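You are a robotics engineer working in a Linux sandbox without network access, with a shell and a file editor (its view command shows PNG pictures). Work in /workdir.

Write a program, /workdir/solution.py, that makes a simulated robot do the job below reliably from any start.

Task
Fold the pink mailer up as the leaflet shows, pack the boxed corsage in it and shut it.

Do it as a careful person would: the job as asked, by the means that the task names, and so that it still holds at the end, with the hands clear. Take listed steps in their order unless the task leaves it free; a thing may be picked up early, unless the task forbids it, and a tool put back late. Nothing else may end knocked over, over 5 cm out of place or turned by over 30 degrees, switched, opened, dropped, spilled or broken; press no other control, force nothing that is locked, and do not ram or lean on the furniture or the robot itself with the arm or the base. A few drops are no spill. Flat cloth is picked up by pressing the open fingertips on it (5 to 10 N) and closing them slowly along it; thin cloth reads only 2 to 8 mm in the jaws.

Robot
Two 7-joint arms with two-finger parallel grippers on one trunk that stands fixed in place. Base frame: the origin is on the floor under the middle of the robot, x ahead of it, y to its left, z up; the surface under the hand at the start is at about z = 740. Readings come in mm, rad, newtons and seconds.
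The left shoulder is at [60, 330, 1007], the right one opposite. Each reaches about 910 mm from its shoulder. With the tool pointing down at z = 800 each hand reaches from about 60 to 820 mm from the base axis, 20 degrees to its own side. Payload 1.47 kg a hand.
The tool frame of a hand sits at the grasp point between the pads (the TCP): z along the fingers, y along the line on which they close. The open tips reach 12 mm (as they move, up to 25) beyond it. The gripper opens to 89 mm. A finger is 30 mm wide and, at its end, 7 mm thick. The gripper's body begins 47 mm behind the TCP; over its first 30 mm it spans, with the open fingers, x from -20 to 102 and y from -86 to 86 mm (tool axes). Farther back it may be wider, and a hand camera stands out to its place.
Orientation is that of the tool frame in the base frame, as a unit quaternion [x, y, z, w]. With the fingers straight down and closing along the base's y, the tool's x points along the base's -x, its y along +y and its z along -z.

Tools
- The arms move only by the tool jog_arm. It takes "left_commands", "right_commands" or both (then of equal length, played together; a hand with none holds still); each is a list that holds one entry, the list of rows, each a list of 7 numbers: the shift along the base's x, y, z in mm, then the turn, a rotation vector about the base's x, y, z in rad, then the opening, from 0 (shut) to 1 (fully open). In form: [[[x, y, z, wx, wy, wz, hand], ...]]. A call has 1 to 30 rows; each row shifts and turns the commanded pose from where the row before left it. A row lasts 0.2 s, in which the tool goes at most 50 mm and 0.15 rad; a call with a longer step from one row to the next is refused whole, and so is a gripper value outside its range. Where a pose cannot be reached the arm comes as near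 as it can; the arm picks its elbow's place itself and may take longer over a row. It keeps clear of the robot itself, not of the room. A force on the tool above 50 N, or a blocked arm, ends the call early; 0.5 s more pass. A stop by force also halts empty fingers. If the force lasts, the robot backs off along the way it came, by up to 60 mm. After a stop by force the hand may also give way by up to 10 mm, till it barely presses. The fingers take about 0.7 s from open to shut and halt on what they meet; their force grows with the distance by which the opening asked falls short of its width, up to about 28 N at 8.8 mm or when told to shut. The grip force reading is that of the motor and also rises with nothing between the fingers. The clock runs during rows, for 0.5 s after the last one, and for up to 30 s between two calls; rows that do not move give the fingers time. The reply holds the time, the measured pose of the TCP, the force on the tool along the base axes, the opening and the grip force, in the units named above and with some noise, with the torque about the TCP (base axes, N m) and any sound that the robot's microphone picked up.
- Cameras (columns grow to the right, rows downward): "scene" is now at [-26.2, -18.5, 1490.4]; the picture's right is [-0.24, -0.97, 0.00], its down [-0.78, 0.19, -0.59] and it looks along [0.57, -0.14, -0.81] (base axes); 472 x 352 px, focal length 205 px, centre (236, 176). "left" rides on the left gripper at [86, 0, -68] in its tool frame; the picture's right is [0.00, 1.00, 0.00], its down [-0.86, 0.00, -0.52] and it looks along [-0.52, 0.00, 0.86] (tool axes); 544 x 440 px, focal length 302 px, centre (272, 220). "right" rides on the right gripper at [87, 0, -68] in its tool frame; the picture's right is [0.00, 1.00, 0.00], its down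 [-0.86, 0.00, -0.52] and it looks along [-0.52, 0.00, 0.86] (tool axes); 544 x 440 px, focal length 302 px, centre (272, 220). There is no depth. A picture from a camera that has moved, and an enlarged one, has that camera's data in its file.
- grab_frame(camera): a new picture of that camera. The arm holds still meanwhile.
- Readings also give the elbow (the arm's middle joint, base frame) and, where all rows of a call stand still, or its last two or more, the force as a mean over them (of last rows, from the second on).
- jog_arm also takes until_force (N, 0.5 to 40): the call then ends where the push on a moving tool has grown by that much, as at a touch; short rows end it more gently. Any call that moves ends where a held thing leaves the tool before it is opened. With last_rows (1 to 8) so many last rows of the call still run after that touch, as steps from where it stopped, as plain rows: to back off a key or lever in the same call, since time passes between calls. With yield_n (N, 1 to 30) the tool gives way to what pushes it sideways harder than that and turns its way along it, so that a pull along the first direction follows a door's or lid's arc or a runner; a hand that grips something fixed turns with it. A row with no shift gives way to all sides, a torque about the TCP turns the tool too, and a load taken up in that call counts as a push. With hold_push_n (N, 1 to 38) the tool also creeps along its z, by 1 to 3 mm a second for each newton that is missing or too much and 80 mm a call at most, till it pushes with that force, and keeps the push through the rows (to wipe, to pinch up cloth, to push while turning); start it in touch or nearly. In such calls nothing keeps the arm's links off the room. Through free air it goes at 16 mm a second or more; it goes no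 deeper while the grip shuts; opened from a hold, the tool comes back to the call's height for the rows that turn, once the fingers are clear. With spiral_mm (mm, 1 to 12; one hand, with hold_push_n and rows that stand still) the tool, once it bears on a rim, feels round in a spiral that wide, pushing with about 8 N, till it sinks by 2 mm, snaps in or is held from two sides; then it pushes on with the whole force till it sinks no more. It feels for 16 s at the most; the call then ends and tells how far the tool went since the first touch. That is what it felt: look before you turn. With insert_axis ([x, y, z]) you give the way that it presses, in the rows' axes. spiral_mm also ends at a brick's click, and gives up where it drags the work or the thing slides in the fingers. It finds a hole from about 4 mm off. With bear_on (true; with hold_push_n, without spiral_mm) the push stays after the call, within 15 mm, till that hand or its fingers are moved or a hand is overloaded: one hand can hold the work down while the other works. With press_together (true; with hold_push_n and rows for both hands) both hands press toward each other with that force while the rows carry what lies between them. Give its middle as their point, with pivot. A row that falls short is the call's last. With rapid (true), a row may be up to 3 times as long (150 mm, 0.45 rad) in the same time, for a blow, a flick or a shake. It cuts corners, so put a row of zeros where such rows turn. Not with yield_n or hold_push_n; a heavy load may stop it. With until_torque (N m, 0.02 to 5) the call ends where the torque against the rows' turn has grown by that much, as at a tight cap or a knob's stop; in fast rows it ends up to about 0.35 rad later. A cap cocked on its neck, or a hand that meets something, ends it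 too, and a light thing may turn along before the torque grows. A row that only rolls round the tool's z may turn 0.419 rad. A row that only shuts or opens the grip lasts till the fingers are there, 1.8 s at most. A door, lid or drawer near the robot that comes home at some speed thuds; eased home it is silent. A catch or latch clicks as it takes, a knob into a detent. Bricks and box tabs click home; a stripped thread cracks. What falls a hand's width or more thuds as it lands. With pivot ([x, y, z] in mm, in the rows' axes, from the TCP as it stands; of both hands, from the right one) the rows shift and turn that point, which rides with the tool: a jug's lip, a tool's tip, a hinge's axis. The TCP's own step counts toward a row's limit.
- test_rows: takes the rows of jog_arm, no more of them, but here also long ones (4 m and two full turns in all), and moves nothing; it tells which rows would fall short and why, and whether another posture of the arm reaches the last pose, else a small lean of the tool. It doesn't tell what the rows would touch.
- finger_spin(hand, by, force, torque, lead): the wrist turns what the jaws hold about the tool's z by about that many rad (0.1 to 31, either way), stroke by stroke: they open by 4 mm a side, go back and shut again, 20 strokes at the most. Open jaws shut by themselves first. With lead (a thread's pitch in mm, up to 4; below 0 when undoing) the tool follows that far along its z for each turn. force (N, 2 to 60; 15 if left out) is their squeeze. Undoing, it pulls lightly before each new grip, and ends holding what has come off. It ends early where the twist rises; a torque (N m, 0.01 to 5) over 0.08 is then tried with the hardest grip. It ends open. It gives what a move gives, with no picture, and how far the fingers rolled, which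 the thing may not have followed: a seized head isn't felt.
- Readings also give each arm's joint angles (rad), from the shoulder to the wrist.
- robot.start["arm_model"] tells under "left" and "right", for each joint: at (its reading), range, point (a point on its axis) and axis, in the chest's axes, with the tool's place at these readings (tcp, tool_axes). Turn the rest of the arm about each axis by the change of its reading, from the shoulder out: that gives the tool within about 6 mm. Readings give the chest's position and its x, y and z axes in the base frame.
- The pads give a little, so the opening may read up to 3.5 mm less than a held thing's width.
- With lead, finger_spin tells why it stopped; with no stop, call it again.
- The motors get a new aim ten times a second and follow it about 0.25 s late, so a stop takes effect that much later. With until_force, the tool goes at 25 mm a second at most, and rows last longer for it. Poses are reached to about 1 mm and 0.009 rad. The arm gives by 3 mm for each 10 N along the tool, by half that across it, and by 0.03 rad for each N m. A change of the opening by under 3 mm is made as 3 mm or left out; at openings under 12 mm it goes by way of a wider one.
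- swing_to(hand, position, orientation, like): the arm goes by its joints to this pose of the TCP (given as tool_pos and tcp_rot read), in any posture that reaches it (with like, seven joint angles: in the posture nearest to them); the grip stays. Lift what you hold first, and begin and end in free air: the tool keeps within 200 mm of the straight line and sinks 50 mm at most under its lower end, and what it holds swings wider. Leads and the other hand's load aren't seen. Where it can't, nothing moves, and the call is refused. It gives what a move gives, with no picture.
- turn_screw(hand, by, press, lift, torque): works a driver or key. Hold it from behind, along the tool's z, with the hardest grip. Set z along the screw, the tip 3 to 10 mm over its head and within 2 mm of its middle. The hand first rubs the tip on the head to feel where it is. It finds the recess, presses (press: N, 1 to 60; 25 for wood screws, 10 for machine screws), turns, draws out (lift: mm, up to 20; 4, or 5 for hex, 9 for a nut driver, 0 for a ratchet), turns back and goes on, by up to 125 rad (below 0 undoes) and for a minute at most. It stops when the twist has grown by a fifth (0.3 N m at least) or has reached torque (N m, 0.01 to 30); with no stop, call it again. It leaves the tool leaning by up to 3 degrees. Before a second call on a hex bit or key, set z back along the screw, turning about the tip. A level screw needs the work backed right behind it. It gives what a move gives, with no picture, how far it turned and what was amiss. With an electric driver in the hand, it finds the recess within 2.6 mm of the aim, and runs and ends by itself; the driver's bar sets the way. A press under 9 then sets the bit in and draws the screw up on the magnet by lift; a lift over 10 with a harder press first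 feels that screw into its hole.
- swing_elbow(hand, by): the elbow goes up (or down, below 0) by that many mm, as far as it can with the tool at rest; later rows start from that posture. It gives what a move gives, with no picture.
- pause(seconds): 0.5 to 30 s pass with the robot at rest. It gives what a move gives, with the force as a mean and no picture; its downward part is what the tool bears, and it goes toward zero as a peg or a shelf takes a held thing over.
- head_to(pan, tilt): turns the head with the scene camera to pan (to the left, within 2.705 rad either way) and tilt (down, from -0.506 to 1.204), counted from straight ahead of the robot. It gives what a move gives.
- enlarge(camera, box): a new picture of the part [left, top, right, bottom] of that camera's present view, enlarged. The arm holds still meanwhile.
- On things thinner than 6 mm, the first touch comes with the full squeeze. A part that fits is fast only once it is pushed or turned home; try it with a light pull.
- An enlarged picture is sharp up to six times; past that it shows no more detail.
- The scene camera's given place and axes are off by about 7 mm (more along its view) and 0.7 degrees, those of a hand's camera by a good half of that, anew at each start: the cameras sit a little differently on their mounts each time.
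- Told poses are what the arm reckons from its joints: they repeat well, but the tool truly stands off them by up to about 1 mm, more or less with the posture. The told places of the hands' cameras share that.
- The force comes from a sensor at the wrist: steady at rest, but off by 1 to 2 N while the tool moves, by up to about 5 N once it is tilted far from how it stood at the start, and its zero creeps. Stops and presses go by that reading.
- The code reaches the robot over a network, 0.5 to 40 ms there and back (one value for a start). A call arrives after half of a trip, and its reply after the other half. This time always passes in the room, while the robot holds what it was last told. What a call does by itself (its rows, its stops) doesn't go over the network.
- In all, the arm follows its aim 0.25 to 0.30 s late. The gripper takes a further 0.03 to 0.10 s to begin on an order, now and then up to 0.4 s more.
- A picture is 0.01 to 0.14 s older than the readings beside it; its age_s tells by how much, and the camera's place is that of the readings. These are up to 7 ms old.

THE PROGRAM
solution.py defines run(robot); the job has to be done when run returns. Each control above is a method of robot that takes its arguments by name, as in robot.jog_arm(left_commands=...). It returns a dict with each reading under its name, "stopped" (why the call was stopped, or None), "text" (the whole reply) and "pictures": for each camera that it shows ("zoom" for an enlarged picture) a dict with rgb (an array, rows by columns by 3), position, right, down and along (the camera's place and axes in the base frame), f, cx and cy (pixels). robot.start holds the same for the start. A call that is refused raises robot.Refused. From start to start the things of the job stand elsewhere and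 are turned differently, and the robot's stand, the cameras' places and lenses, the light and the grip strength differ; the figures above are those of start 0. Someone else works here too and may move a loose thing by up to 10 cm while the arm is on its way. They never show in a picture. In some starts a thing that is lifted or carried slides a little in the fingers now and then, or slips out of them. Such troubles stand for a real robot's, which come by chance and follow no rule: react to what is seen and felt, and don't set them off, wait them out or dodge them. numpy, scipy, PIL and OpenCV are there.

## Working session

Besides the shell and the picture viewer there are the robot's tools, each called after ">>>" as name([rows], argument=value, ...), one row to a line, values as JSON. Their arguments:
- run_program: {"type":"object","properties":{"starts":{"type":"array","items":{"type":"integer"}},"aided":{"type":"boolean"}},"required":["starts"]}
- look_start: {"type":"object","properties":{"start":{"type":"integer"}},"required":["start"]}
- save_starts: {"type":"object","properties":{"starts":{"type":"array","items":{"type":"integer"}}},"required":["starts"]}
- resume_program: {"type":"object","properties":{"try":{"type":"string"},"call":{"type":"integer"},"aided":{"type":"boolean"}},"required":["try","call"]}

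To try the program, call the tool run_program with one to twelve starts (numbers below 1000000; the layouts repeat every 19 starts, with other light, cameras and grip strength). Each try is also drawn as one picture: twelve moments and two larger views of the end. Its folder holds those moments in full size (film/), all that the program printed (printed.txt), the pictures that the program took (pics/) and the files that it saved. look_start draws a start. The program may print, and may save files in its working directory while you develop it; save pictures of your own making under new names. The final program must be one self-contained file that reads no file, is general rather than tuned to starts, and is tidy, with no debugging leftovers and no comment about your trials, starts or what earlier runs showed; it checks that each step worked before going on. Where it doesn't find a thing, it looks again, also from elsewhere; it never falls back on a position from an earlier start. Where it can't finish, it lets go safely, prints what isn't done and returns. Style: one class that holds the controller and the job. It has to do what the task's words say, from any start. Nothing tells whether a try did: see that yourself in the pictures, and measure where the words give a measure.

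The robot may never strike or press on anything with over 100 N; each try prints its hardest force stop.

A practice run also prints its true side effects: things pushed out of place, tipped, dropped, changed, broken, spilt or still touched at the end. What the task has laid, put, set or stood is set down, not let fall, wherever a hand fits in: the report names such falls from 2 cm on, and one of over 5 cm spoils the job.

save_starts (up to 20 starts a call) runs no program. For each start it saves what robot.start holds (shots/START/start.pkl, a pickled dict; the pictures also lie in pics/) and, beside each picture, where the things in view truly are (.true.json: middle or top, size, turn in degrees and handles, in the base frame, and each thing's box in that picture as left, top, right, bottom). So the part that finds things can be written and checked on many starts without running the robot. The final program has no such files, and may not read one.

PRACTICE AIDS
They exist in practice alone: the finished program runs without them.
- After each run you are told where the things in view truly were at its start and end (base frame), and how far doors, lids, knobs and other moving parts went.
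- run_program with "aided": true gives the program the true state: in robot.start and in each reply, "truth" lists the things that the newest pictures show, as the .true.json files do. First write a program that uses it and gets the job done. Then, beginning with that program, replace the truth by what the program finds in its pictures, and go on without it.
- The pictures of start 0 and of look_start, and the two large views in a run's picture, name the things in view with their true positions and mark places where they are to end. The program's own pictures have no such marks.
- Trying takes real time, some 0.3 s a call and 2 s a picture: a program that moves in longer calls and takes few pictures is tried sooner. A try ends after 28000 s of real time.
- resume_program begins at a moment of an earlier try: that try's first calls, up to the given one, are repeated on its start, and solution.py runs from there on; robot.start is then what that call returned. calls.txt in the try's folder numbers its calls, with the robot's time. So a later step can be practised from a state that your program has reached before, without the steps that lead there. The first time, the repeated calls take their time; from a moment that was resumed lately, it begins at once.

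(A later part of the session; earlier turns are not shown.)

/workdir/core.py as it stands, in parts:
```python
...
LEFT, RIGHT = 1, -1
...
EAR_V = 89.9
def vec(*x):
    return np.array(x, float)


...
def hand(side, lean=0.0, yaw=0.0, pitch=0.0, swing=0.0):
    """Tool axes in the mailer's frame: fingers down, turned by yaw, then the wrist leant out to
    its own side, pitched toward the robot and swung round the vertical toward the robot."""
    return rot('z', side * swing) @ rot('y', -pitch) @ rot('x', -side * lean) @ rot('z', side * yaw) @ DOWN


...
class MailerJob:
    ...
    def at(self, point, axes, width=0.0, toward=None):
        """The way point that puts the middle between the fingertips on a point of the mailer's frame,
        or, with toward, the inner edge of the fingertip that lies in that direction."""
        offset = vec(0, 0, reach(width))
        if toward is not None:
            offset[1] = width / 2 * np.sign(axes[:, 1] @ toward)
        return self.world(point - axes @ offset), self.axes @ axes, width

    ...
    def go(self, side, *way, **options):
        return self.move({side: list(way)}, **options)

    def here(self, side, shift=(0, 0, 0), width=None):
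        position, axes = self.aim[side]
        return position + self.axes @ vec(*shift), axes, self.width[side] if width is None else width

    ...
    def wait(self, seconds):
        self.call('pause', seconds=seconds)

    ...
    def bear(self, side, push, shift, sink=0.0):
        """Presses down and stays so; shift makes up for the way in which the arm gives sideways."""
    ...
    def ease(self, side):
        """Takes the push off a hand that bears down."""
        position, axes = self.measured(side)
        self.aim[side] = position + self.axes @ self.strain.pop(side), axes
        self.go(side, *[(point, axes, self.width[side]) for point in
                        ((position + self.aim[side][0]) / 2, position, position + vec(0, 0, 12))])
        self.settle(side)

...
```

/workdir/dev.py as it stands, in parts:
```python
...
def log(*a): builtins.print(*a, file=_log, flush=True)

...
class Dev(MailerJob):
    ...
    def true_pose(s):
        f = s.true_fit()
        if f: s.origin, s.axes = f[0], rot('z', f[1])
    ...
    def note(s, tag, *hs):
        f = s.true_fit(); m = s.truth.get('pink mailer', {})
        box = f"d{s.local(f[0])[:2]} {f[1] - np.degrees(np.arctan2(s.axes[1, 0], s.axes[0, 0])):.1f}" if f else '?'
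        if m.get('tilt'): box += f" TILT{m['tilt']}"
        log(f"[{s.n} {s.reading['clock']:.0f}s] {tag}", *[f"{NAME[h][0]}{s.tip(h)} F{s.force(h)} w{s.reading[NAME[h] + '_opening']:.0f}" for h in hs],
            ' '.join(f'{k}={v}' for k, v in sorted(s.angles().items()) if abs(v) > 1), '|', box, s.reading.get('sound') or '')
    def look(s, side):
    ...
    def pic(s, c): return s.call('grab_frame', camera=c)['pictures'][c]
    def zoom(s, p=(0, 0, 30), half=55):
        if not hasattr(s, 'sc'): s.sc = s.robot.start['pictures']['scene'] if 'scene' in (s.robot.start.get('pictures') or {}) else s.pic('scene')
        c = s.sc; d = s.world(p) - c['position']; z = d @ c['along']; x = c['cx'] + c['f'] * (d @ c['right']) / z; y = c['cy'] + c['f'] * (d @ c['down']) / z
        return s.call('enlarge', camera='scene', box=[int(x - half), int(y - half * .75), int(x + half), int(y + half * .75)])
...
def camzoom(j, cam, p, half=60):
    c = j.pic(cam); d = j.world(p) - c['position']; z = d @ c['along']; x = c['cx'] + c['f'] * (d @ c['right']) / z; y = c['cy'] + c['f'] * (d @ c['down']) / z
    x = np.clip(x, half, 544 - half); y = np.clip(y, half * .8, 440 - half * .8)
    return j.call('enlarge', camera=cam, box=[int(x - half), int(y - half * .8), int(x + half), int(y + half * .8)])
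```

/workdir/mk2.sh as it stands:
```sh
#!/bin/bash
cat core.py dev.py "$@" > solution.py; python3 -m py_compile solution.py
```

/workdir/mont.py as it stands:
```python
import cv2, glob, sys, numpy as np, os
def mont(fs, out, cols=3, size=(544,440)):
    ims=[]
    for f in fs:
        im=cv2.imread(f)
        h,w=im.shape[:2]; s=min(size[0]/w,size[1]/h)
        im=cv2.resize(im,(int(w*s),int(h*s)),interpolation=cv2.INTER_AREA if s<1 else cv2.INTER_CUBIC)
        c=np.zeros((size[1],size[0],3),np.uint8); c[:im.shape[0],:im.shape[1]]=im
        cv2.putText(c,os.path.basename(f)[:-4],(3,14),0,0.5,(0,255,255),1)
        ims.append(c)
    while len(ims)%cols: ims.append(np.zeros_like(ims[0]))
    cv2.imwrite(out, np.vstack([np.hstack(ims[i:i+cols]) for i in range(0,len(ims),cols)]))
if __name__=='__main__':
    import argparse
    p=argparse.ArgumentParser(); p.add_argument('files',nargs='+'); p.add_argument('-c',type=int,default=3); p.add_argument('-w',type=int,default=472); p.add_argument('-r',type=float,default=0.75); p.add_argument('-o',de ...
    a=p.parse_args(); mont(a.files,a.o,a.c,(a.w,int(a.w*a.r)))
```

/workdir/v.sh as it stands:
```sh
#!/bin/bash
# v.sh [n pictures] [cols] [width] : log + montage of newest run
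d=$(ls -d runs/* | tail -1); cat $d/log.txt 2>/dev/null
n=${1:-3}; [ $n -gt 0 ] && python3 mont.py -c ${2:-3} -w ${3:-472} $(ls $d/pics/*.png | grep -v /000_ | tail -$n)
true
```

>>> resume_program(try="045_start3", call=109, aided=true)

```text
start 3: the program ran to its end; ended at 198 s after 12 calls; force stops 0; side effects: mailer left side is still touched; mailer left inner is still touched; picture: runs/046_start3/film.png
truly, at the start (base frame, mm): pink mailer middle [344.0, 89.0, 741.0], turned -97.0 degrees; boxed corsage middle [502.0, -124.0, 757.0], turned 157.0 degrees; pink mailer inside top [348.0, 88.0, 743.0], turned -97.0 degrees; pink mailer right back ear middle [413.0, -36.0, 741.0], turned to 0.0 degrees (shut 90.0, open 0.0); pink mailer right lid wing middle [501.0, -35.0, 741.0], turned to 0.0 degrees (shut 90.0, open 0.0); pink mailer right inner wall middle [320.0, -98.0, 741.0], turned to 0.0 degrees (shut 90.0, open 0.0); pink mailer right wall top middle [324.0, -66.0, 741.0], turned to 0.0 degrees (shut 90.0, open 0.0); pink mailer right outer wall middle [328.0, -33.0, 741.0], turned to -0.0 degrees (shut 90.0, open 0.0); pink mailer left inner wall middle [367.0, 275.0, 741.0], turned to 0.0 degrees (shut 90.0, open 0.0); pink mailer left wall top middle [363.0, 243.0, 741.0], turned to 0.0 degrees (shut 90.0, open 0.0); pink mailer left outer wall middle [359.0, 211.0, 741.0], turned to -0.0 degrees (shut 90.0, open 0.0); pink mailer left back ear middle [442.0, 192.0, 741.0], turned to 0.0 degrees (shut 90.0, open 0.0); pink mailer left front ear middle [274.0, 213.0, 741.0], turned to -0.0 degrees (shut 90.0, open 0.0); pink mailer lid middle [513.0, 67.0, 741.0], turned to -0.0 degrees (shut 90.0, open 0.0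); pink mailer back wall middle [429.0, 78.0, 741.0], turned to -0.0 degrees (shut 90.0, open 0.0); pink mailer left lid wing middle [527.0, 170.0, 741.0], turned to 0.0 degrees (shut 90.0, open 0.0)
truly, at the end (base frame, mm): pink mailer middle [352.0, 116.0, 777.0], turned -93.0 degrees; boxed corsage middle [502.0, -124.0, 757.0], turned 157.0 degrees; pink mailer inside top [356.0, 116.0, 779.0], turned -93.0 degrees; pink mailer left wall top middle [357.0, 196.0, 856.0], turned to 47.1 degrees (shut 90.0, open 0.0); pink mailer left inner wall middle [356.0, 182.0, 831.0], turned to 101.1 degrees (shut 90.0, open 0.0); pink mailer left outer wall middle [357.0, 203.0, 825.0], turned to 87.8 degrees (shut 90.0, open 0.0); pink mailer left back ear middle [393.0, 197.0, 825.0], turned to 89.1 degrees (shut 90.0, open 0.0); pink mailer left front ear middle [321.0, 201.0, 825.0], turned to 89.1 degrees (shut 90.0, open 0.0); pink mailer right front ear middle [311.0, 20.0, 790.0], turned to 79.7 degrees (shut 90.0, open 0.0); pink mailer right back ear middle [383.0, 15.0, 790.0], turned to 77.5 degrees (shut 90.0, open 0.0); pink mailer left lid wing middle [424.0, 192.0, 909.0], turned to -1.3 degrees (shut 90.0, open 0.0); pink mailer right lid wing middle [412.0, -11.0, 870.0], turned to 1.2 degrees (shut 90.0, open 0.0); pink mailer right outer wall middle [346.0, -4.0, 755.0], turned to 2.0 degrees (shut 90.0, open 0.0); pink mailer back wall middle [412.0, 107.0, 806.0], turned to 82.2 degrees (shut 90.0, open 0.0); pink mailer right wall top middle [344.0, -37.0, 750.0], turned to 0.9 degrees (shut 90.0, open 0.0); pink mailer front wall middle [292.0, 114.0, 806.0], turned to 82.2 degrees (shut 90.0, open 0.0)
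truly, parts that move: pink mailer right back ear turns from 90 (shut) to 0 (open) degrees: 0 at the start, 0 to 89.7 on the way, 77.5 at the end; pink mailer right lid wing turns from 90 (shut) to 0 (open) degrees: 0 at the start, 0 to 1.2 on the way, 1.2 at the end; pink mailer right inner wall turns from 90 (shut) to 0 (open) degrees: 0 at the start, 0 to 0.2 on the way, 0.2 at the end; pink mailer right wall top turns from 90 (shut) to 0 (open) degrees: 0 at the start, 0 to 0.9 on the way, 0.9 at the end; pink mailer right outer wall turns from 90 (shut) to 0 (open) degrees: -0 at the start, -0 to 2 on the way, 2 at the end; pink mailer left inner wall turns from 90 (shut) to 0 (open) degrees: 0 at the start, 0 to 140.6 on the way, 101.1 at the end; pink mailer left wall top turns from 90 (shut) to 0 (open) degrees: 0 at the start, 0 to 71.4 on the way, 47.1 at the end; pink mailer left outer wall turns from 90 (shut) to 0 (open) degrees: -0 at the start, -0 to 90.5 on the way, 87.8 at the end
```

```bash
cd /workdir; ./v.sh 4 2 600 | cut -c1-260 | head -20
```

```text
[110 190s] start l[28.  86.2 20.5] F[-3.6  3.8 31. ] w16 r[ -8.2 -72.1  90.6] F[ 0.6 -0.2 -0.2] w60 bw=83 fw=83 lbe=90 lfe=90 lid=5 liw=101 low=90 lwt=71 rbe=78 rfe=80 | d[0. 0.] 0.0 
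[112 192s] push 30 l[28.2 86.  20.4] F[-1.9  5.1 29.6] w13 bw=83 fw=82 lbe=90 lfe=90 lid=5 liw=107 low=90 lwt=70 rbe=78 rfe=80 | d[-2.7 -1.3] -1.8 
[]
[114 194s] push 30 l[28.2 86.  20.4] F[-1.9  5.1 29.5] w12 bw=83 fw=82 lbe=90 lfe=90 lid=5 liw=108 low=90 lwt=69 rbe=78 rfe=80 | d[-2.7 -1.5] -1.8 
[]
[116 194s] view l[28.2 86.  20.4] F[-1.9  5.1 29.5] w12 bw=83 fw=82 lbe=90 lfe=90 lid=5 liw=108 low=90 lwt=69 rbe=78 rfe=80 | d[-2.7 -1.5] -1.8 
[117 195s] eased l[28.3 87.  37. ] F[-0.3  0.1 -0.3] w10 bw=82 lbe=90 lfe=90 lid=5 liw=112 low=90 lwt=68 rbe=78 rfe=80 | d[-0. -2.] -0.9 TILT2 
[119 198s] opened l[28.5 86.3 87.7] F[-0.2 -0.3  0.6] w30 bw=82 fw=82 lbe=89 lfe=89 liw=101 low=88 lwt=47 rbe=78 rfe=80 row=2 | d[ 0.9 12.5] -0.4 TILT11 
```

View /workdir/pics/z.png

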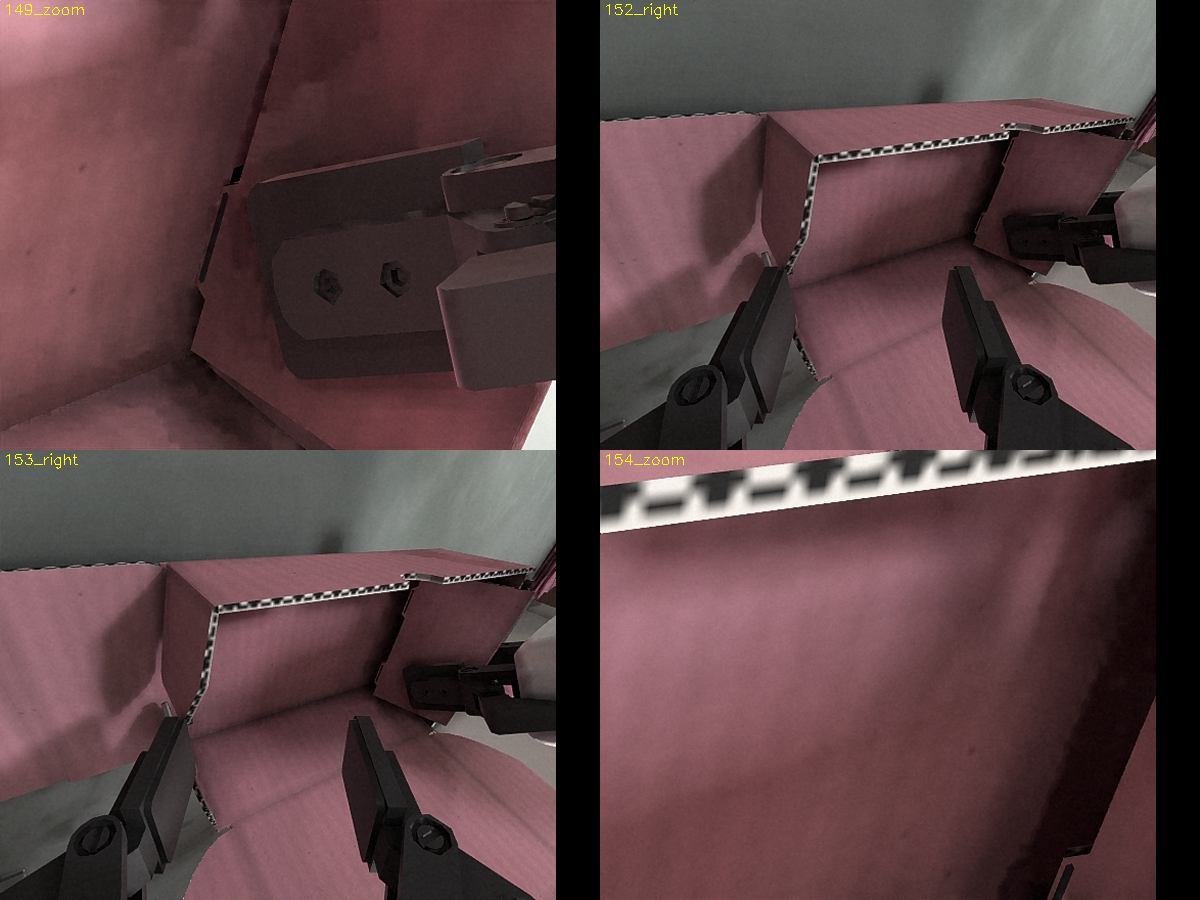

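```bash
cd /workdir; cat > t3.py <<'EOF'
START=89
def main(j):
    j.width[RIGHT]=0; j.width[LEFT]=34; j.strain[RIGHT]=vec(-2,-6,-10.6)
    j.pic('left'); j.true_pose(); j.note('start',LEFT,RIGHT)
    s=LEFT
    def J(u,z,w,p,v=0): return j.at(vec(u,s*(EAR_V+v),z),hand(s,pitch=p),w)
    j.go(s,J(8,31,34,24,-12),J(28,31,34,36,-12)); j.note('pitched',s)
    j.ease(RIGHT)
    j.go(s,J(28,31,28,36,-8),J(28,31,20,36,-4),J(28,31,14,36,-2),*[J(28,31,0,36)]*8); j.note('pinched',s,-s)
    j.bear(-s,20,vec(-1.5,-s*4,0),7); j.pic('right'); j.true_pose(); j.note('view',s,-s)
    j.go(s,*[j.here(s,(0,s*4,0),width=14)]*3); j.pic('right'); j.note('loose',s,-s)
    P=dict(insert_axis=[0,0,-1],bear_on=True)
    for f in (12,20,30,38):
        j.go(s,*[j.here(s,(-1,s*1.0,0))]*6,hold_push_n=f,**P); j.pic('right'); j.note(f'push {f}',s,-s)
    j.go(s,*[j.here(s,(0,0,0),0)]*6,hold_push_n=30,**P); j.pic('right'); j.note(f'shut',s,-s)
    log(j.reading['text'][-400:])
EOF
./mk2.sh t3.py
```

```text
(no output)
```

>>> resume_program(try="031_start3", call=89, aided=true)

```text
start 3: the program ran to its end; ended at 190 s after 18 calls; force stops 0; side effects: mailer is still touched; mailer right front ear is still touched; mailer right back ear is still touched; mailer right side is still touched; mailer left side is still touched; mailer left roll is still touched; picture: runs/047_start3/film.png
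truly, at the start (base frame, mm): pink mailer middle [344.0, 89.0, 741.0], turned -97.0 degrees; boxed corsage middle [502.0, -124.0, 757.0], turned 157.0 degrees; pink mailer inside top [348.0, 88.0, 743.0], turned -97.0 degrees; pink mailer right back ear middle [413.0, -36.0, 741.0], turned to 0.0 degrees (shut 90.0, open 0.0); pink mailer right lid wing middle [501.0, -35.0, 741.0], turned to 0.0 degrees (shut 90.0, open 0.0); pink mailer right inner wall middle [320.0, -98.0, 741.0], turned to 0.0 degrees (shut 90.0, open 0.0); pink mailer right wall top middle [324.0, -66.0, 741.0], turned to 0.0 degrees (shut 90.0, open 0.0); pink mailer right outer wall middle [328.0, -33.0, 741.0], turned to -0.0 degrees (shut 90.0, open 0.0); pink mailer left inner wall middle [367.0, 275.0, 741.0], turned to 0.0 degrees (shut 90.0, open 0.0); pink mailer left wall top middle [363.0, 243.0, 741.0], turned to 0.0 degrees (shut 90.0, open 0.0); pink mailer left outer wall middle [359.0, 211.0, 741.0], turned to -0.0 degrees (shut 90.0, open 0.0); pink mailer left back ear middle [442.0, 192.0, 741.0], turned to 0.0 degrees (shut 90.0, open 0.0); pink mailer left front ear middle [274.0, 213.0, 741.0], turned to -0.0 degrees (shut 90.0, open 0.0); pink mailer lid middle [513.0, 67.0, 741.0], turned to -0.0 degrees (shut 90.0, open 0.0); pink mailer back wall middle [429.0, 78.0, 741.0], turned to -0.0 degrees (shut 90.0, open 0.0); pink mailer left lid wing middle [527.0, 170.0, 741.0], turned to 0.0 degrees (shut 90.0, open 0.0)
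truly, at the end (base frame, mm): pink mailer middle [352.0, 102.0, 741.0], turned -92.0 degrees; boxed corsage middle [502.0, -124.0, 757.0], turned 157.0 degrees; pink mailer inside top [356.0, 102.0, 743.0], turned -92.0 degrees; pink mailer left inner wall middle [355.0, 189.0, 773.0], turned to 99.9 degrees (shut 90.0, open 0.0); pink mailer left outer wall middle [355.0, 196.0, 771.0], turned to 89.7 degrees (shut 90.0, open 0.0); pink mailer left wall top middle [355.0, 192.0, 801.0], turned to 80.5 degrees (shut 90.0, open 0.0); pink mailer right front ear middle [317.0, 13.0, 769.0], turned to 88.9 degrees (shut 90.0, open 0.0); pink mailer right back ear middle [379.0, 11.0, 769.0], turned to 88.8 degrees (shut 90.0, open 0.0); pink mailer right outer wall middle [347.0, -21.0, 742.0], turned to 0.1 degrees (shut 90.0, open 0.0); pink mailer left front ear middle [324.0, 194.0, 769.0], turned to 89.5 degrees (shut 90.0, open 0.0); pink mailer right wall top middle [345.0, -53.0, 742.0], turned to 0.3 degrees (shut 90.0, open 0.0); pink mailer left lid wing middle [406.0, 204.0, 856.0], turned to -1.3 degrees (shut 90.0, open 0.0); pink mailer back wall middle [408.0, 100.0, 771.0], turned to 91.2 degrees (shut 90.0, open 0.0); pink mailer right inner wall middle [344.0, -86.0, 742.0], turned to 0.2 degrees (shut 90.0, open 0.0); pink mailer front wall middle [296.0, 105.0, 771.0], turned to 91.3 degrees (shut 90.0, open 0.0); pink mailer lid middle [401.0, 100.0, 855.0], turned to 4.6 degrees (shut 90.0, open 0.0)
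truly, parts that move: pink mailer right back ear turns from 90 (shut) to 0 (open) degrees: 0 at the start, 0 to 89.7 on the way, 88.8 at the end; pink mailer right lid wing turns from 90 (shut) to 0 (open) degrees: 0 at the start, 0 to 1.2 on the way, 1.2 at the end; pink mailer right inner wall turns from 90 (shut) to 0 (open) degrees: 0 at the start, 0 to 0.2 on the way, 0.2 at the end; pink mailer right wall top turns from 90 (shut) to 0 (open) degrees: 0 at the start, 0 to 0.3 on the way, 0.3 at the end; pink mailer right outer wall turns from 90 (shut) to 0 (open) degrees: -0 at the start, -0 to 1.3 on the way, 0.1 at the end; pink mailer left inner wall turns from 90 (shut) to 0 (open) degrees: 0 at the start, 0 to 140.6 on the way, 99.9 at the end; pink mailer left wall top turns from 90 (shut) to 0 (open) degrees: 0 at the start, 0 to 80.5 on the way, 80.5 at the end; pink mailer left outer wall turns from 90 (shut) to 0 (open) degrees: -0 at the start, -0 to 90.5 on the way, 89.7 at the end
```

```bash
cd /workdir; ./v.sh 0 | cut -c1-260 | head -30
```

```text
[90 172s] start l[-7.7 77.7 30.5] F[ 0.1 -0.8  1.7] w34 r[ -0.  -90.3   5. ] F[-0.9  3.1 27.2] w3 bw=91 fw=92 lfe=90 lid=4 liw=132 llw=-5 low=90 lwt=11 rbe=90 rfe=90 | d[0. 0.] 0.0 
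[91 173s] pitched l[29.1 78.3 30.9] F[-1.3 -1.5  1.6] w34 bw=91 fw=92 lfe=90 lid=4 liw=138 llw=-5 low=90 lwt=9 rbe=90 rfe=90 | d[0. 0.] 0.0 
[93 177s] pinched l[28.6 89.2 30.7] F[-0.3 -3.   2.1] w9 r[ -1.5 -91.3  13.9] F[ 0.4  2.4 -0.2] w3 bw=91 fw=91 lfe=90 lid=4 liw=123 llw=-2 low=90 lwt=57 rbe=89 rfe=89 | d[-1.2 -0.7] -0.2 TILT1 
[94 180s] pressed r[ -0.1 -89.2   5. ] F[-1.9  2.7 19.9] w3 bw=91 fw=91 lfe=90 lid=4 liw=121 llw=-2 low=90 lwt=59 rbe=89 rfe=89 | d[-0.3  1.4] 0.2 TILT1 
[95 180s] view l[29.5 89.  29.4] F[-0.7  0.1  1. ] w9 r[ -0.2 -90.6   5. ] F[-1.9  2.7 19.9] w3 bw=91 fw=91 lfe=90 lid=4 liw=121 llw=-2 low=90 lwt=59 rbe=89 rfe=89 | d[0. 0.] 0.0 TILT1 
[97 181s] loose l[30.5 90.9 30.4] F[ 0.2 -4.  -0.4] w15 r[ -0.2 -90.7   4.9] F[-1.7  3.  19.8] w3 bw=91 fw=92 lfe=90 lid=4 liw=122 llw=-3 low=90 lwt=55 rbe=89 rfe=89 | d[-0.   0.2] 0.0 
[99 183s] push 12 l[29.6 91.4 23.6] F[-2.8 -1.3 10.6] w15 r[ -0.2 -90.8   4.9] F[-1.5  3.2 20. ] w3 bw=91 fw=92 lfe=90 lid=4 liw=121 llw=-3 low=90 lwt=57 rbe=89 rfe=89 | d[-0.   0.2] 0.0 
[101 184s] push 20 l[29.  91.2 21.7] F[-1.7 -3.5 15.3] w14 r[ -0.2 -90.8   5. ] F[-1.5  2.8 20.1] w3 bw=91 fw=92 lfe=90 lid=5 liw=112 llw=-2 low=90 lwt=68 rbe=89 rfe=89 | d[-0.   0.2] 0.0 
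[103 186s] push 30 l[28.9 90.9 20.6] F[-4.3 -1.3 30.1] w14 r[ -0.2 -90.8   5. ] F[-1.1  2.8 19.9] w3 bw=91 fw=92 lfe=90 lid=5 liw=108 low=90 lwt=71 rbe=89 rfe=89 | d[0. 0.] 0.0 
[105 188s] push 38 l[28.6 91.1 19.7] F[-4.7 -2.2 37.6] w14 r[ -0.2 -90.9   4.9] F[-0.6  3.4 19.2] w3 bw=91 fw=92 lfe=90 lid=5 liw=107 low=90 lwt=72 rbe=89 rfe=89 | d[0.2 0. ] -0.2 
[107 190s] shut l[28.7 89.5 18.8] F[-4.5 -5.1 35.4] w10 r[ -0.1 -90.9   4.9] F[ 0.1  3.8 18.6] w3 bw=91 fw=91 lfe=90 lid=5 liw=100 low=90 lwt=80 rbe=89 rfe=89 | d[-0.   0.2] 0.0 
e: [0.13, 0.4, 0.02]
right_opening: 3.1
right_grip_force: 25.5
right_joint angles: [-1.267, -0.429, 2.239, 2.395, 0.492, 0.449, -2.51]
right_elbow: [53.9, -173.0, 1260.1]
left joints allow a turn about the tool's z of: [2.443, -5.061]
chest position: [-0.7, -0.0, 1007.0]
chest axes: [[1.0, 0.0, 0.0007], [0.0, 1.0, 0.0003], [-0.0007, -0.0003, 1.0]]
head pan, tilt: [0.113, 1.037]
heard: click, click
```

```bash
cd /workdir
grep -l -i "click" runs/*/calls.txt runs/*/log.txt runs/*/printed.txt; tail -5 runs/047_start3/calls.txt | cut -c1-300
sed -i "s/s.reading.get('sound') or ''/s.reading.get('heard') or ''/" dev.py
cat > t3.py <<'EOF'
START=107
def main(j):
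    j.width[RIGHT]=0; j.width[LEFT]=0; j.strain[RIGHT]=vec(-1.5,-4,-7.6)
    log(list(j.reading.keys()))
    j.pic('right'); j.true_pose(); j.note('start',LEFT,RIGHT)
    s=LEFT
    j.strain[s]=vec(-3,0,-13); j.go(s,j.here(s,(0,0,0),30),j.here(s,(0,0,0),30),j.here(s,(0,0,0),30)); j.note('open',s)
    j.go(s,j.here(s,(-25,0,55))); j.wait(5); j.pic('left'); j.note('opened',LEFT)
    j.ease(RIGHT); j.go(RIGHT,j.here(RIGHT,(0,0,0),30),j.here(RIGHT,(0,0,0),30),j.here(RIGHT,(0,0,70),30))
    j.go(RIGHT,j.at(vec(-10,-70,90),hand(RIGHT,40,pitch=10),60)); j.wait(5)
    camzoom(j,'right',(28,86,8),50); j.note('view',LEFT); j.zoom()
EOF
./mk2.sh t3.py
```

```text
runs/047_start3/log.txt
103 186.3 s grab_frame
104 188.1 s jog_arm
105 188.1 s grab_frame
106 190.1 s jog_arm
107 190.1 s grab_frame
```

>>> resume_program(try="047_start3", call=107, aided=true)

```text
start 3: the program ran to its end; ended at 208 s after 13 calls; force stops 0; side effects: none; picture: runs/048_start3/film.png
truly, at the start (base frame, mm): pink mailer middle [344.0, 89.0, 741.0], turned -97.0 degrees; boxed corsage middle [502.0, -124.0, 757.0], turned 157.0 degrees; pink mailer inside top [348.0, 88.0, 743.0], turned -97.0 degrees; pink mailer right back ear middle [413.0, -36.0, 741.0], turned to 0.0 degrees (shut 90.0, open 0.0); pink mailer right lid wing middle [501.0, -35.0, 741.0], turned to 0.0 degrees (shut 90.0, open 0.0); pink mailer right inner wall middle [320.0, -98.0, 741.0], turned to 0.0 degrees (shut 90.0, open 0.0); pink mailer right wall top middle [324.0, -66.0, 741.0], turned to 0.0 degrees (shut 90.0, open 0.0); pink mailer right outer wall middle [328.0, -33.0, 741.0], turned to -0.0 degrees (shut 90.0, open 0.0); pink mailer left inner wall middle [367.0, 275.0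, 741.0], turned to 0.0 degrees (shut 90.0, open 0.0); pink mailer left wall top middle [363.0, 243.0, 741.0], turned to 0.0 degrees (shut 90.0, open 0.0); pink mailer left outer wall middle [359.0, 211.0, 741.0], turned to -0.0 degrees (shut 90.0, open 0.0); pink mailer left back ear middle [442.0, 192.0, 741.0], turned to 0.0 degrees (shut 90.0, open 0.0); pink mailer left front ear middle [274.0, 213.0, 741.0], turned to -0.0 degrees (shut 90.0, open 0.0); pink mailer lid middle [513.0, 67.0, 741.0], turned to -0.0 degrees (shut 90.0, open 0.0); pink mailer back wall middle [429.0, 78.0, 741.0], turned to -0.0 degrees (shut 90.0, open 0.0); pink mailer left lid wing middle [527.0, 170.0, 741.0], turned to 0.0 degrees (shut 90.0, open 0.0)
truly, at the end (base frame, mm): pink mailer middle [351.0, 100.0, 741.0], turned -93.0 degrees; boxed corsage middle [502.0, -124.0, 757.0], turned 157.0 degrees; pink mailer inside top [355.0, 100.0, 743.0], turned -93.0 degrees; pink mailer left wall top middle [356.0, 190.0, 801.0], turned to 88.5 degrees (shut 90.0, open 0.0); pink mailer left outer wall middle [356.0, 193.0, 771.0], turned to 89.5 degrees (shut 90.0, open 0.0); pink mailer left inner wall middle [355.0, 186.0, 772.0], turned to 90.8 degrees (shut 90.0, open 0.0); pink mailer left front ear middle [325.0, 191.0, 769.0], turned to 89.5 degrees (shut 90.0, open 0.0); pink mailer right lid wing middle [396.0, -6.0, 856.0], turned to 1.2 degrees (shut 90.0, open 0.0); pink mailer left lid wing middle [406.0, 201.0, 856.0], turned to -1.3 degrees (shut 90.0, open 0.0); pink mailer right front ear middle [316.0, 7.0, 769.0], turned to 79.9 degrees (shut 90.0, open 0.0); pink mailer right back ear middle [378.0, 3.0, 769.0], turned to 77.9 degrees (shut 90.0, open 0.0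); pink mailer lid middle [401.0, 98.0, 855.0], turned to 4.9 degrees (shut 90.0, open 0.0); pink mailer right outer wall middle [346.0, -23.0, 742.0], turned to 0.9 degrees (shut 90.0, open 0.0); pink mailer front wall middle [295.0, 103.0, 771.0], turned to 91.0 degrees (shut 90.0, open 0.0); pink mailer back wall middle [407.0, 97.0, 771.0], turned to 91.0 degrees (shut 90.0, open 0.0); pink mailer right wall top middle [344.0, -56.0, 742.0], turned to 0.1 degrees (shut 90.0, open 0.0)
truly, parts that move: pink mailer right back ear turns from 90 (shut) to 0 (open) degrees: 0 at the start, 0 to 89.7 on the way, 77.9 at the end; pink mailer right lid wing turns from 90 (shut) to 0 (open) degrees: 0 at the start, 0 to 1.2 on the way, 1.2 at the end; pink mailer right inner wall turns from 90 (shut) to 0 (open) degrees: 0 at the start, 0 to 0.2 on the way, 0.2 at the end; pink mailer right wall top turns from 90 (shut) to 0 (open) degrees: 0 at the start, 0 to 0.3 on the way, 0.1 at the end; pink mailer right outer wall turns from 90 (shut) to 0 (open) degrees: -0 at the start, -0.2 to 1.3 on the way, 0.9 at the end; pink mailer left inner wall turns from 90 (shut) to 0 (open) degrees: 0 at the start, 0 to 140.6 on the way, 90.8 at the end; pink mailer left wall top turns from 90 (shut) to 0 (open) degrees: 0 at the start, 0 to 89.6 on the way, 88.5 at the end; pink mailer left outer wall turns from 90 (shut) to 0 (open) degrees: -0 at the start, -0 to 90.5 on the way, 89.5 at the end
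```

```bash
cd /workdir; ./v.sh 4 2 600 | cut -c1-600 | head -30
```

```text
['stopped', 'text', 'clock', 'left_tool_pos', 'left_tcp_rot', 'left_contact_force', 'left_still pressing with', 'left_wrist_torque', 'left_opening', 'left_grip_force', 'left_joint angles', 'left_elbow', 'right_tool_pos', 'right_tcp_rot', 'right_contact_force', 'right_still pressing with', 'right_wrist_torque', 'right_opening', 'right_grip_force', 'right_joint angles', 'right_elbow', 'chest position', 'chest axes', 'head pan, tilt', 'taken', 'truth', 'pictures', 'arm_model']
[108 190s] start l[28.7 89.2 18.6] F[-3.7 -5.6 33.4] w10 r[ -0.  -91.1   5. ] F[-0.9  3.  20.2] w3 bw=91 fw=91 lfe=90 liw=100 low=90 lwt=80 rbe=89 rfe=89 | d[0. 0.] 0.0 
[109 192s] open l[28.6 90.2 18.3] F[-5.2 -4.3 35.1] w30 bw=91 fw=91 lfe=90 liw=91 low=90 lwt=90 rbe=89 rfe=89 | d[0.2 0. ] -0.2 
OFF 110 left [-3.6  6.3 -8.8] 0.039 [-0.3 -0.   0.9] 
[112 198s] opened l[ 0.6 95.9 65.4] F[-0.2 -0.4  1. ] w30 bw=91 fw=91 lfe=90 lid=5 liw=91 low=90 lwt=88 rbe=89 rfe=89 | d[ 0.2 -0.4] -0.1 
[118 208s] view l[ 0.8 96.  65.4] F[-0.2 -0.2  0.9] w30 bw=91 fw=91 lbe=90 lfe=90 lid=5 liw=91 low=90 lwt=88 rbe=78 rfe=80 | d[-0.1 -2.4] -0.6 
```

View /workdir/pics/z.png

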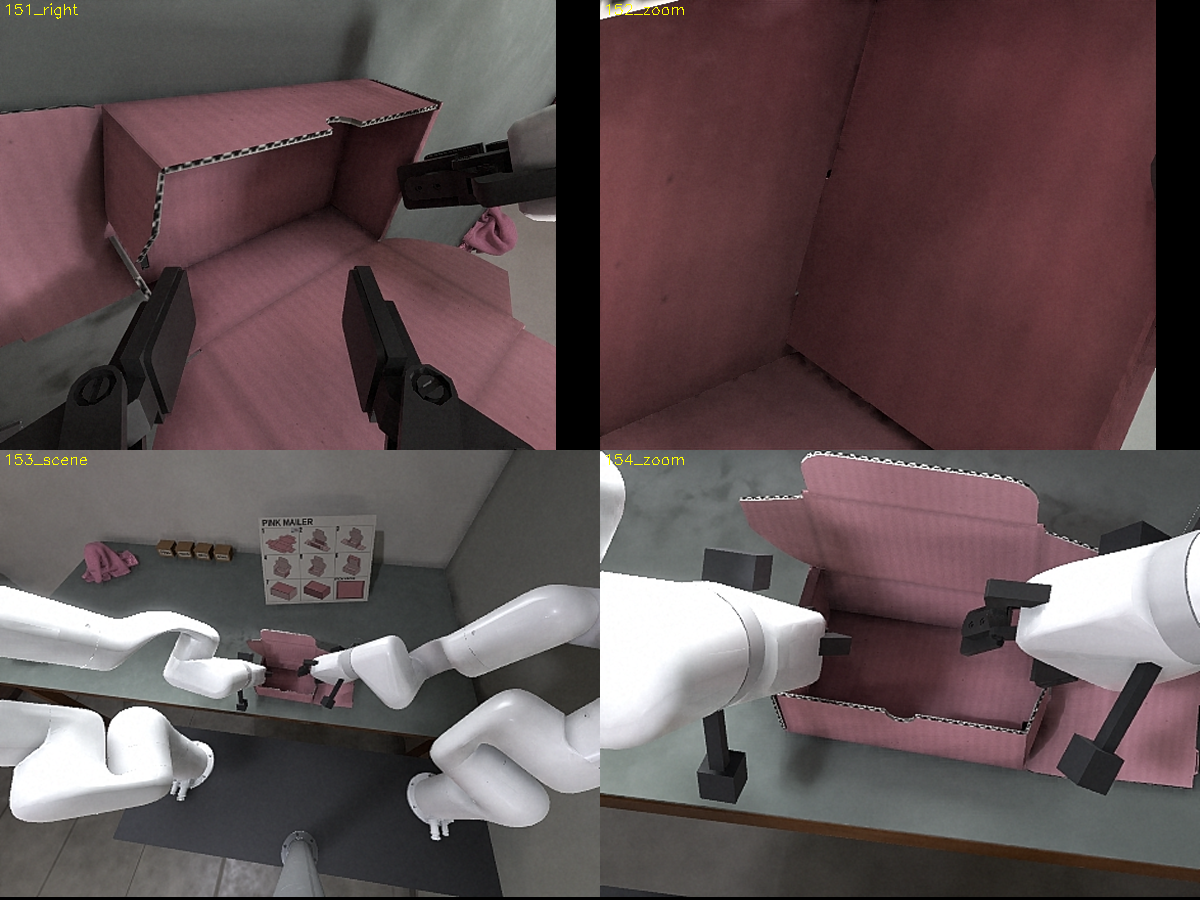

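```bash
cd /workdir; sed -n '/^START/,$p' runs/030_start3/solution.py; cut -c1-200 runs/030_start3/log.txt; sed -n '/^START/,$p' runs/031_start3/solution.py; cut -c1-200 runs/031_start3/log.txt
```

```text
START=46
def main(j):
    j.strain[LEFT]=vec(-2.4,0.8,-7.6); j.width[RIGHT]=0; j.width[LEFT]=0
    j.pic('left'); j.pic('right'); j.true_pose(); j.note('start',LEFT,RIGHT)
    j.ears(RIGHT); j.need("rfe",60); j.need("rbe",60)
    j.straddle(RIGHT)
    j.let_up(LEFT)
    j.ears(LEFT); j.need('lfe',55); j.need('lbe',55)
    j.side_up(LEFT); j.need('low',20)
    j.press_ears(RIGHT); j.note('held',RIGHT)
    j.side_over(LEFT); j.arms(); j.pic('left'); j.pic('right')
    j.settle(LEFT); j.go(LEFT,j.here(LEFT,width=30),j.here(LEFT,width=30)); j.note('opened',LEFT); j.pic('left')
[48 89s] start l[ -0.2 135.4   5.5] F[-1.6 -2.8 21.3] w0 r[   0.2 -219.2  269.3] F[ 0.2  0.1 -0.4] w0 bw=80 fw=80 lid=8 tf=2 | d[0. 0.] 0.0 
[48 89s] plan right stay 8.31 best 0.61 [-42. -45.  60. 157.  85.  76. 148.] bw=80 fw=80 lid=8 tf=2 | d[0. 0.] 0.0 
[52 100s] ear over r[-26.  -53.1  16.3] F[ 1.  -0.1 -0.1] w0 bw=80 fw=74 rfe=155 | d[0.7 0.3] 0.5 
[54 106s] ear over r[ 25.1 -53.6  16.8] F[-0.4 -0.2 -0.2] w0 bw=76 fw=74 rbe=151 rfe=80 | d[0.7 0.5] 0.3 
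[57 110s] ears done bw=76 rbe=78 rfe=80 | d[0. 0.] 0.0 
[57 110s] plan right stay 3.92 best 0.13 [ -21.  -24.   69.  136.   20.   50. -144.] bw=76 rbe=78 rfe=80 | d[0. 0.] 0.0 
[62 123s] pressed r[  0.  -93.8   4.3] F[-2.   0.7 25.5] w58 bw=76 fw=74 rbe=78 rfe=80 | d[0.1 0.2] 0.2 
[67 131s] ear over l[-24.5  53.6  16.5] F[ 0.7  0.3 -0.5] w0 bw=76 fw=75 lfe=152 rbe=78 rfe=80 | d[-0.  -0.1] 0.0 
[69 139s] ear over l[26.2 53.4 16.5] F[-0.8  0.1 -0.3] w0 bw=74 fw=75 lbe=153 lfe=79 rbe=78 rfe=80 | d[-0.  -0.1] 0.0 
[72 142s] ears done bw=74 fw=75 lfe=79 lid=7 rbe=78 rfe=80 | d[0. 0.] 0.0 
[72 142s] plan left stay 3.45 best 0.57 [  63.  -52.  -52.  158.  -41.   65. -139.] bw=74 fw=75 lfe=79 lid=7 rbe=78 rfe=80 | d[0. 0.] 0.0 
[78 155s] flicked 0.5 l[-23.9 132.2  58.7] F[-0.9  4.1  5.8] w89 bw=74 fw=75 lbe=82 lfe=101 liw=59 lwt=10 rbe=78 rfe=80 | d[ 0.2 -3.7] -0.1 
[79 156s] released bw=74 fw=75 lbe=82 lfe=79 liw=25 rbe=78 rfe=80 | d[ 0.2 -3.7] -0.1 
[80 159s] side up l[-8.9 40.8 90.1] F[0.6 0.4 1.9] w45 fw=75 lbe=83 lfe=83 lid=7 liw=75 low=72 lwt=13 rbe=78 rfe=80 | d[ 0.3 -3.6] -0.0 
[81 162s] side free bw=74 fw=75 lid=7 liw=36 low=33 rbe=78 rfe=80 | d[ 0.2 -3.5] -0.1 
STOP 82 stopped in row 3 (right hand): the held thing left the tool; the commanded pose is now the measured one
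[83 165s] gripped r[ -0.1 -89.8  22.1] F[ 1.1 -0.3  3. ] w3 bw=74 fw=74 lid=7 liw=36 low=32 rbe=90 rfe=90 | d[0.8 0.8] -0.5 
[84 168s] pressed r[ -0.  -88.8   4.9] F[-0.3  2.8 27.4] w3 bw=92 fw=92 lid=7 liw=35 low=26 rbe=89 rfe=89 | d[1.  1.8] -0.2 
[84 168s] held r[ -0.  -88.8   4.9] F[-0.3  2.8 27.4] w3 bw=92 fw=92 lid=7 liw=35 low=26 rbe=89 rfe=89 | d[1.  1.8] -0.2 
[86 171s] rolled l[-7.2 82.5 61.3] F[0.1 1.  4.5] w35 fw=92 lbe=88 lfe=88 liw=112 low=38 lwt=13 rbe=91 rfe=91 | d[  0.1 -12.3] 0.4 
STOP 87 stopped in row 3 (left hand): the force on the tool passed its limit at 68 N (the readings are from after the stop); the
    left elbow [  82.  459. 1274.] q [  79.  -30.  -59.  163.  -56.   34. -114.]
    right elbow [  57.1 -180.1 1264. ] q [ -72.  -23.  127.  139.   28.   25. -145.]
TROUBLE stop
[87 172s] end l[-5.8 82.4 55.5] F[-0.1  1.4  5.1] w34 r[   1.3 -102.8    4.7] F[-0.5 -5.2  6.2] w3 fw=92 lbe=87 lfe=88 liw=116 low=34 lwt=11 rbe=91 rfe=91 | d[  1.2 -13.2] 0.4 
START=72
def main(j):
    j.strain[RIGHT]=vec(-2,-5,-9.5); j.width[RIGHT]=56; j.width[LEFT]=0
    j.pic('left'); j.true_pose(); j.note('start',LEFT,RIGHT)
    j.side_up(LEFT); j.need('low',20)
    j.pinch_ears(RIGHT)
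    j.side_over(LEFT,True); j.arms(); j.pic('left'); j.pic('right')
    j.settle(LEFT); j.go(LEFT,j.here(LEFT,width=30),j.here(LEFT,width=30)); j.note('opened',LEFT); j.pic('left')
[73 142s] start l[  0.6 180.8 129.3] F[ 0.3 -0.1 -0.4] w0 r[ -0.3 -93.8   4.1] F[-1.8  0.4 25.6] w59 bw=74 fw=75 lfe=79 lid=7 rbe=78 rfe=80 | d[0. 0.] 0.0 
[73 142s] plan left stay 3.54 best 0.57 [  59.  -53.  -51.  158.  -40.   66. -142.] bw=74 fw=75 lfe=79 lid=7 rbe=78 rfe=80 | d[0. 0.] 0.0 
[79 155s] flicked 1.1 l[-23.5 144.   59.1] F[-1.4  3.4  5.5] w65 bw=74 fw=75 lbe=82 lfe=79 liw=59 lwt=11 rbe=78 rfe=80 | d[ 0.6 -2.7] -0.1 
[80 156s] released bw=74 fw=75 lbe=82 lfe=79 liw=26 rbe=78 rfe=80 | d[ 0.6 -2.7] -0.1 
[81 159s] side up l[-9.4 40.5 89.9] F[-0.   0.1  1.9] w45 fw=75 lbe=84 lfe=84 lid=7 liw=74 low=73 lwt=14 rbe=78 rfe=80 | d[ 0.5 -2.6] -0.1 
[82 162s] side free bw=74 fw=75 lid=7 liw=35 low=33 lwt=2 rbe=78 rfe=80 | d[ 0.6 -2.7] -0.1 
STOP 83 stopped in row 3 (right hand): the held thing left the tool; the commanded pose is now the measured one
[84 164s] gripped r[ -0.3 -89.5  22. ] F[0.7 0.5 1.8] w3 bw=74 fw=75 lid=7 liw=35 low=32 lwt=2 rbe=89 rfe=89 | d[1.  1.8] -0.7 
[86 167s] rolled l[-6.7 84.2 69.2] F[ 1.3 -0.4  3.3] w34 fw=75 lbe=89 lfe=89 liw=77 low=87 lwt=13 rbe=90 rfe=90 | d[-0.3 -2. ] 0.3 
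[87 170s] pressed r[  1.1 -89.6   4.9] F[-1.1  1.8 28. ] w3 fw=92 lbe=90 lfe=90 liw=78 llw=-3 low=89 lwt=12 rbe=90 rfe=90 | d[0.  0.9] 0.7 
[88 171s] rolled l[-7.3 83.6 60. ] F[0.6 0.5 3.6] w34 fw=92 lbe=90 lfe=90 liw=95 llw=-4 low=89 lwt=12 rbe=90 rfe=90 | d[0.  0.9] 0.7 
[89 172s] down l[-8.2 78.3 30.8] F[ 0.1 -0.8  1.7] w34 fw=92 lbe=90 lfe=90 liw=132 llw=-5 low=90 lwt=11 rbe=90 rfe=90 | d[0.  0.9] 0.7 
[90 174s] closing l[-7.4 85.  24.6] F[-2.3 -6.3  6.9] w20 fw=92 lbe=90 lfe=90 liw=134 llw=-5 low=91 lwt=28 rbe=90 rfe=90 | d[0.  0.9] 0.7 
[91 175s] pinched l[-7.5 89.4 20.7] F[-4.  -0.2 14.5] w11 fw=92 lbe=90 lfe=90 liw=126 llw=-5 low=91 lwt=51 rbe=90 rfe=90 | d[0.  0.9] 0.7 
    left elbow [  98.   405.1 1293. ] q [  82.  -18.  -65.  164.  -60.   21. -111.]
    right elbow [  54.1 -174.1 1260. ] q [ -72.  -24.  128.  138.   28.   25. -144.]
[94 176s] opened l[-7.8 89.7 20.8] F[ 0.3 -1.4  0.3] w30 fw=92 lbe=90 lfe=90 liw=118 llw=-5 low=90 lwt=47 rbe=90 rfe=90 | d[0.  0.9] 0.7 
```

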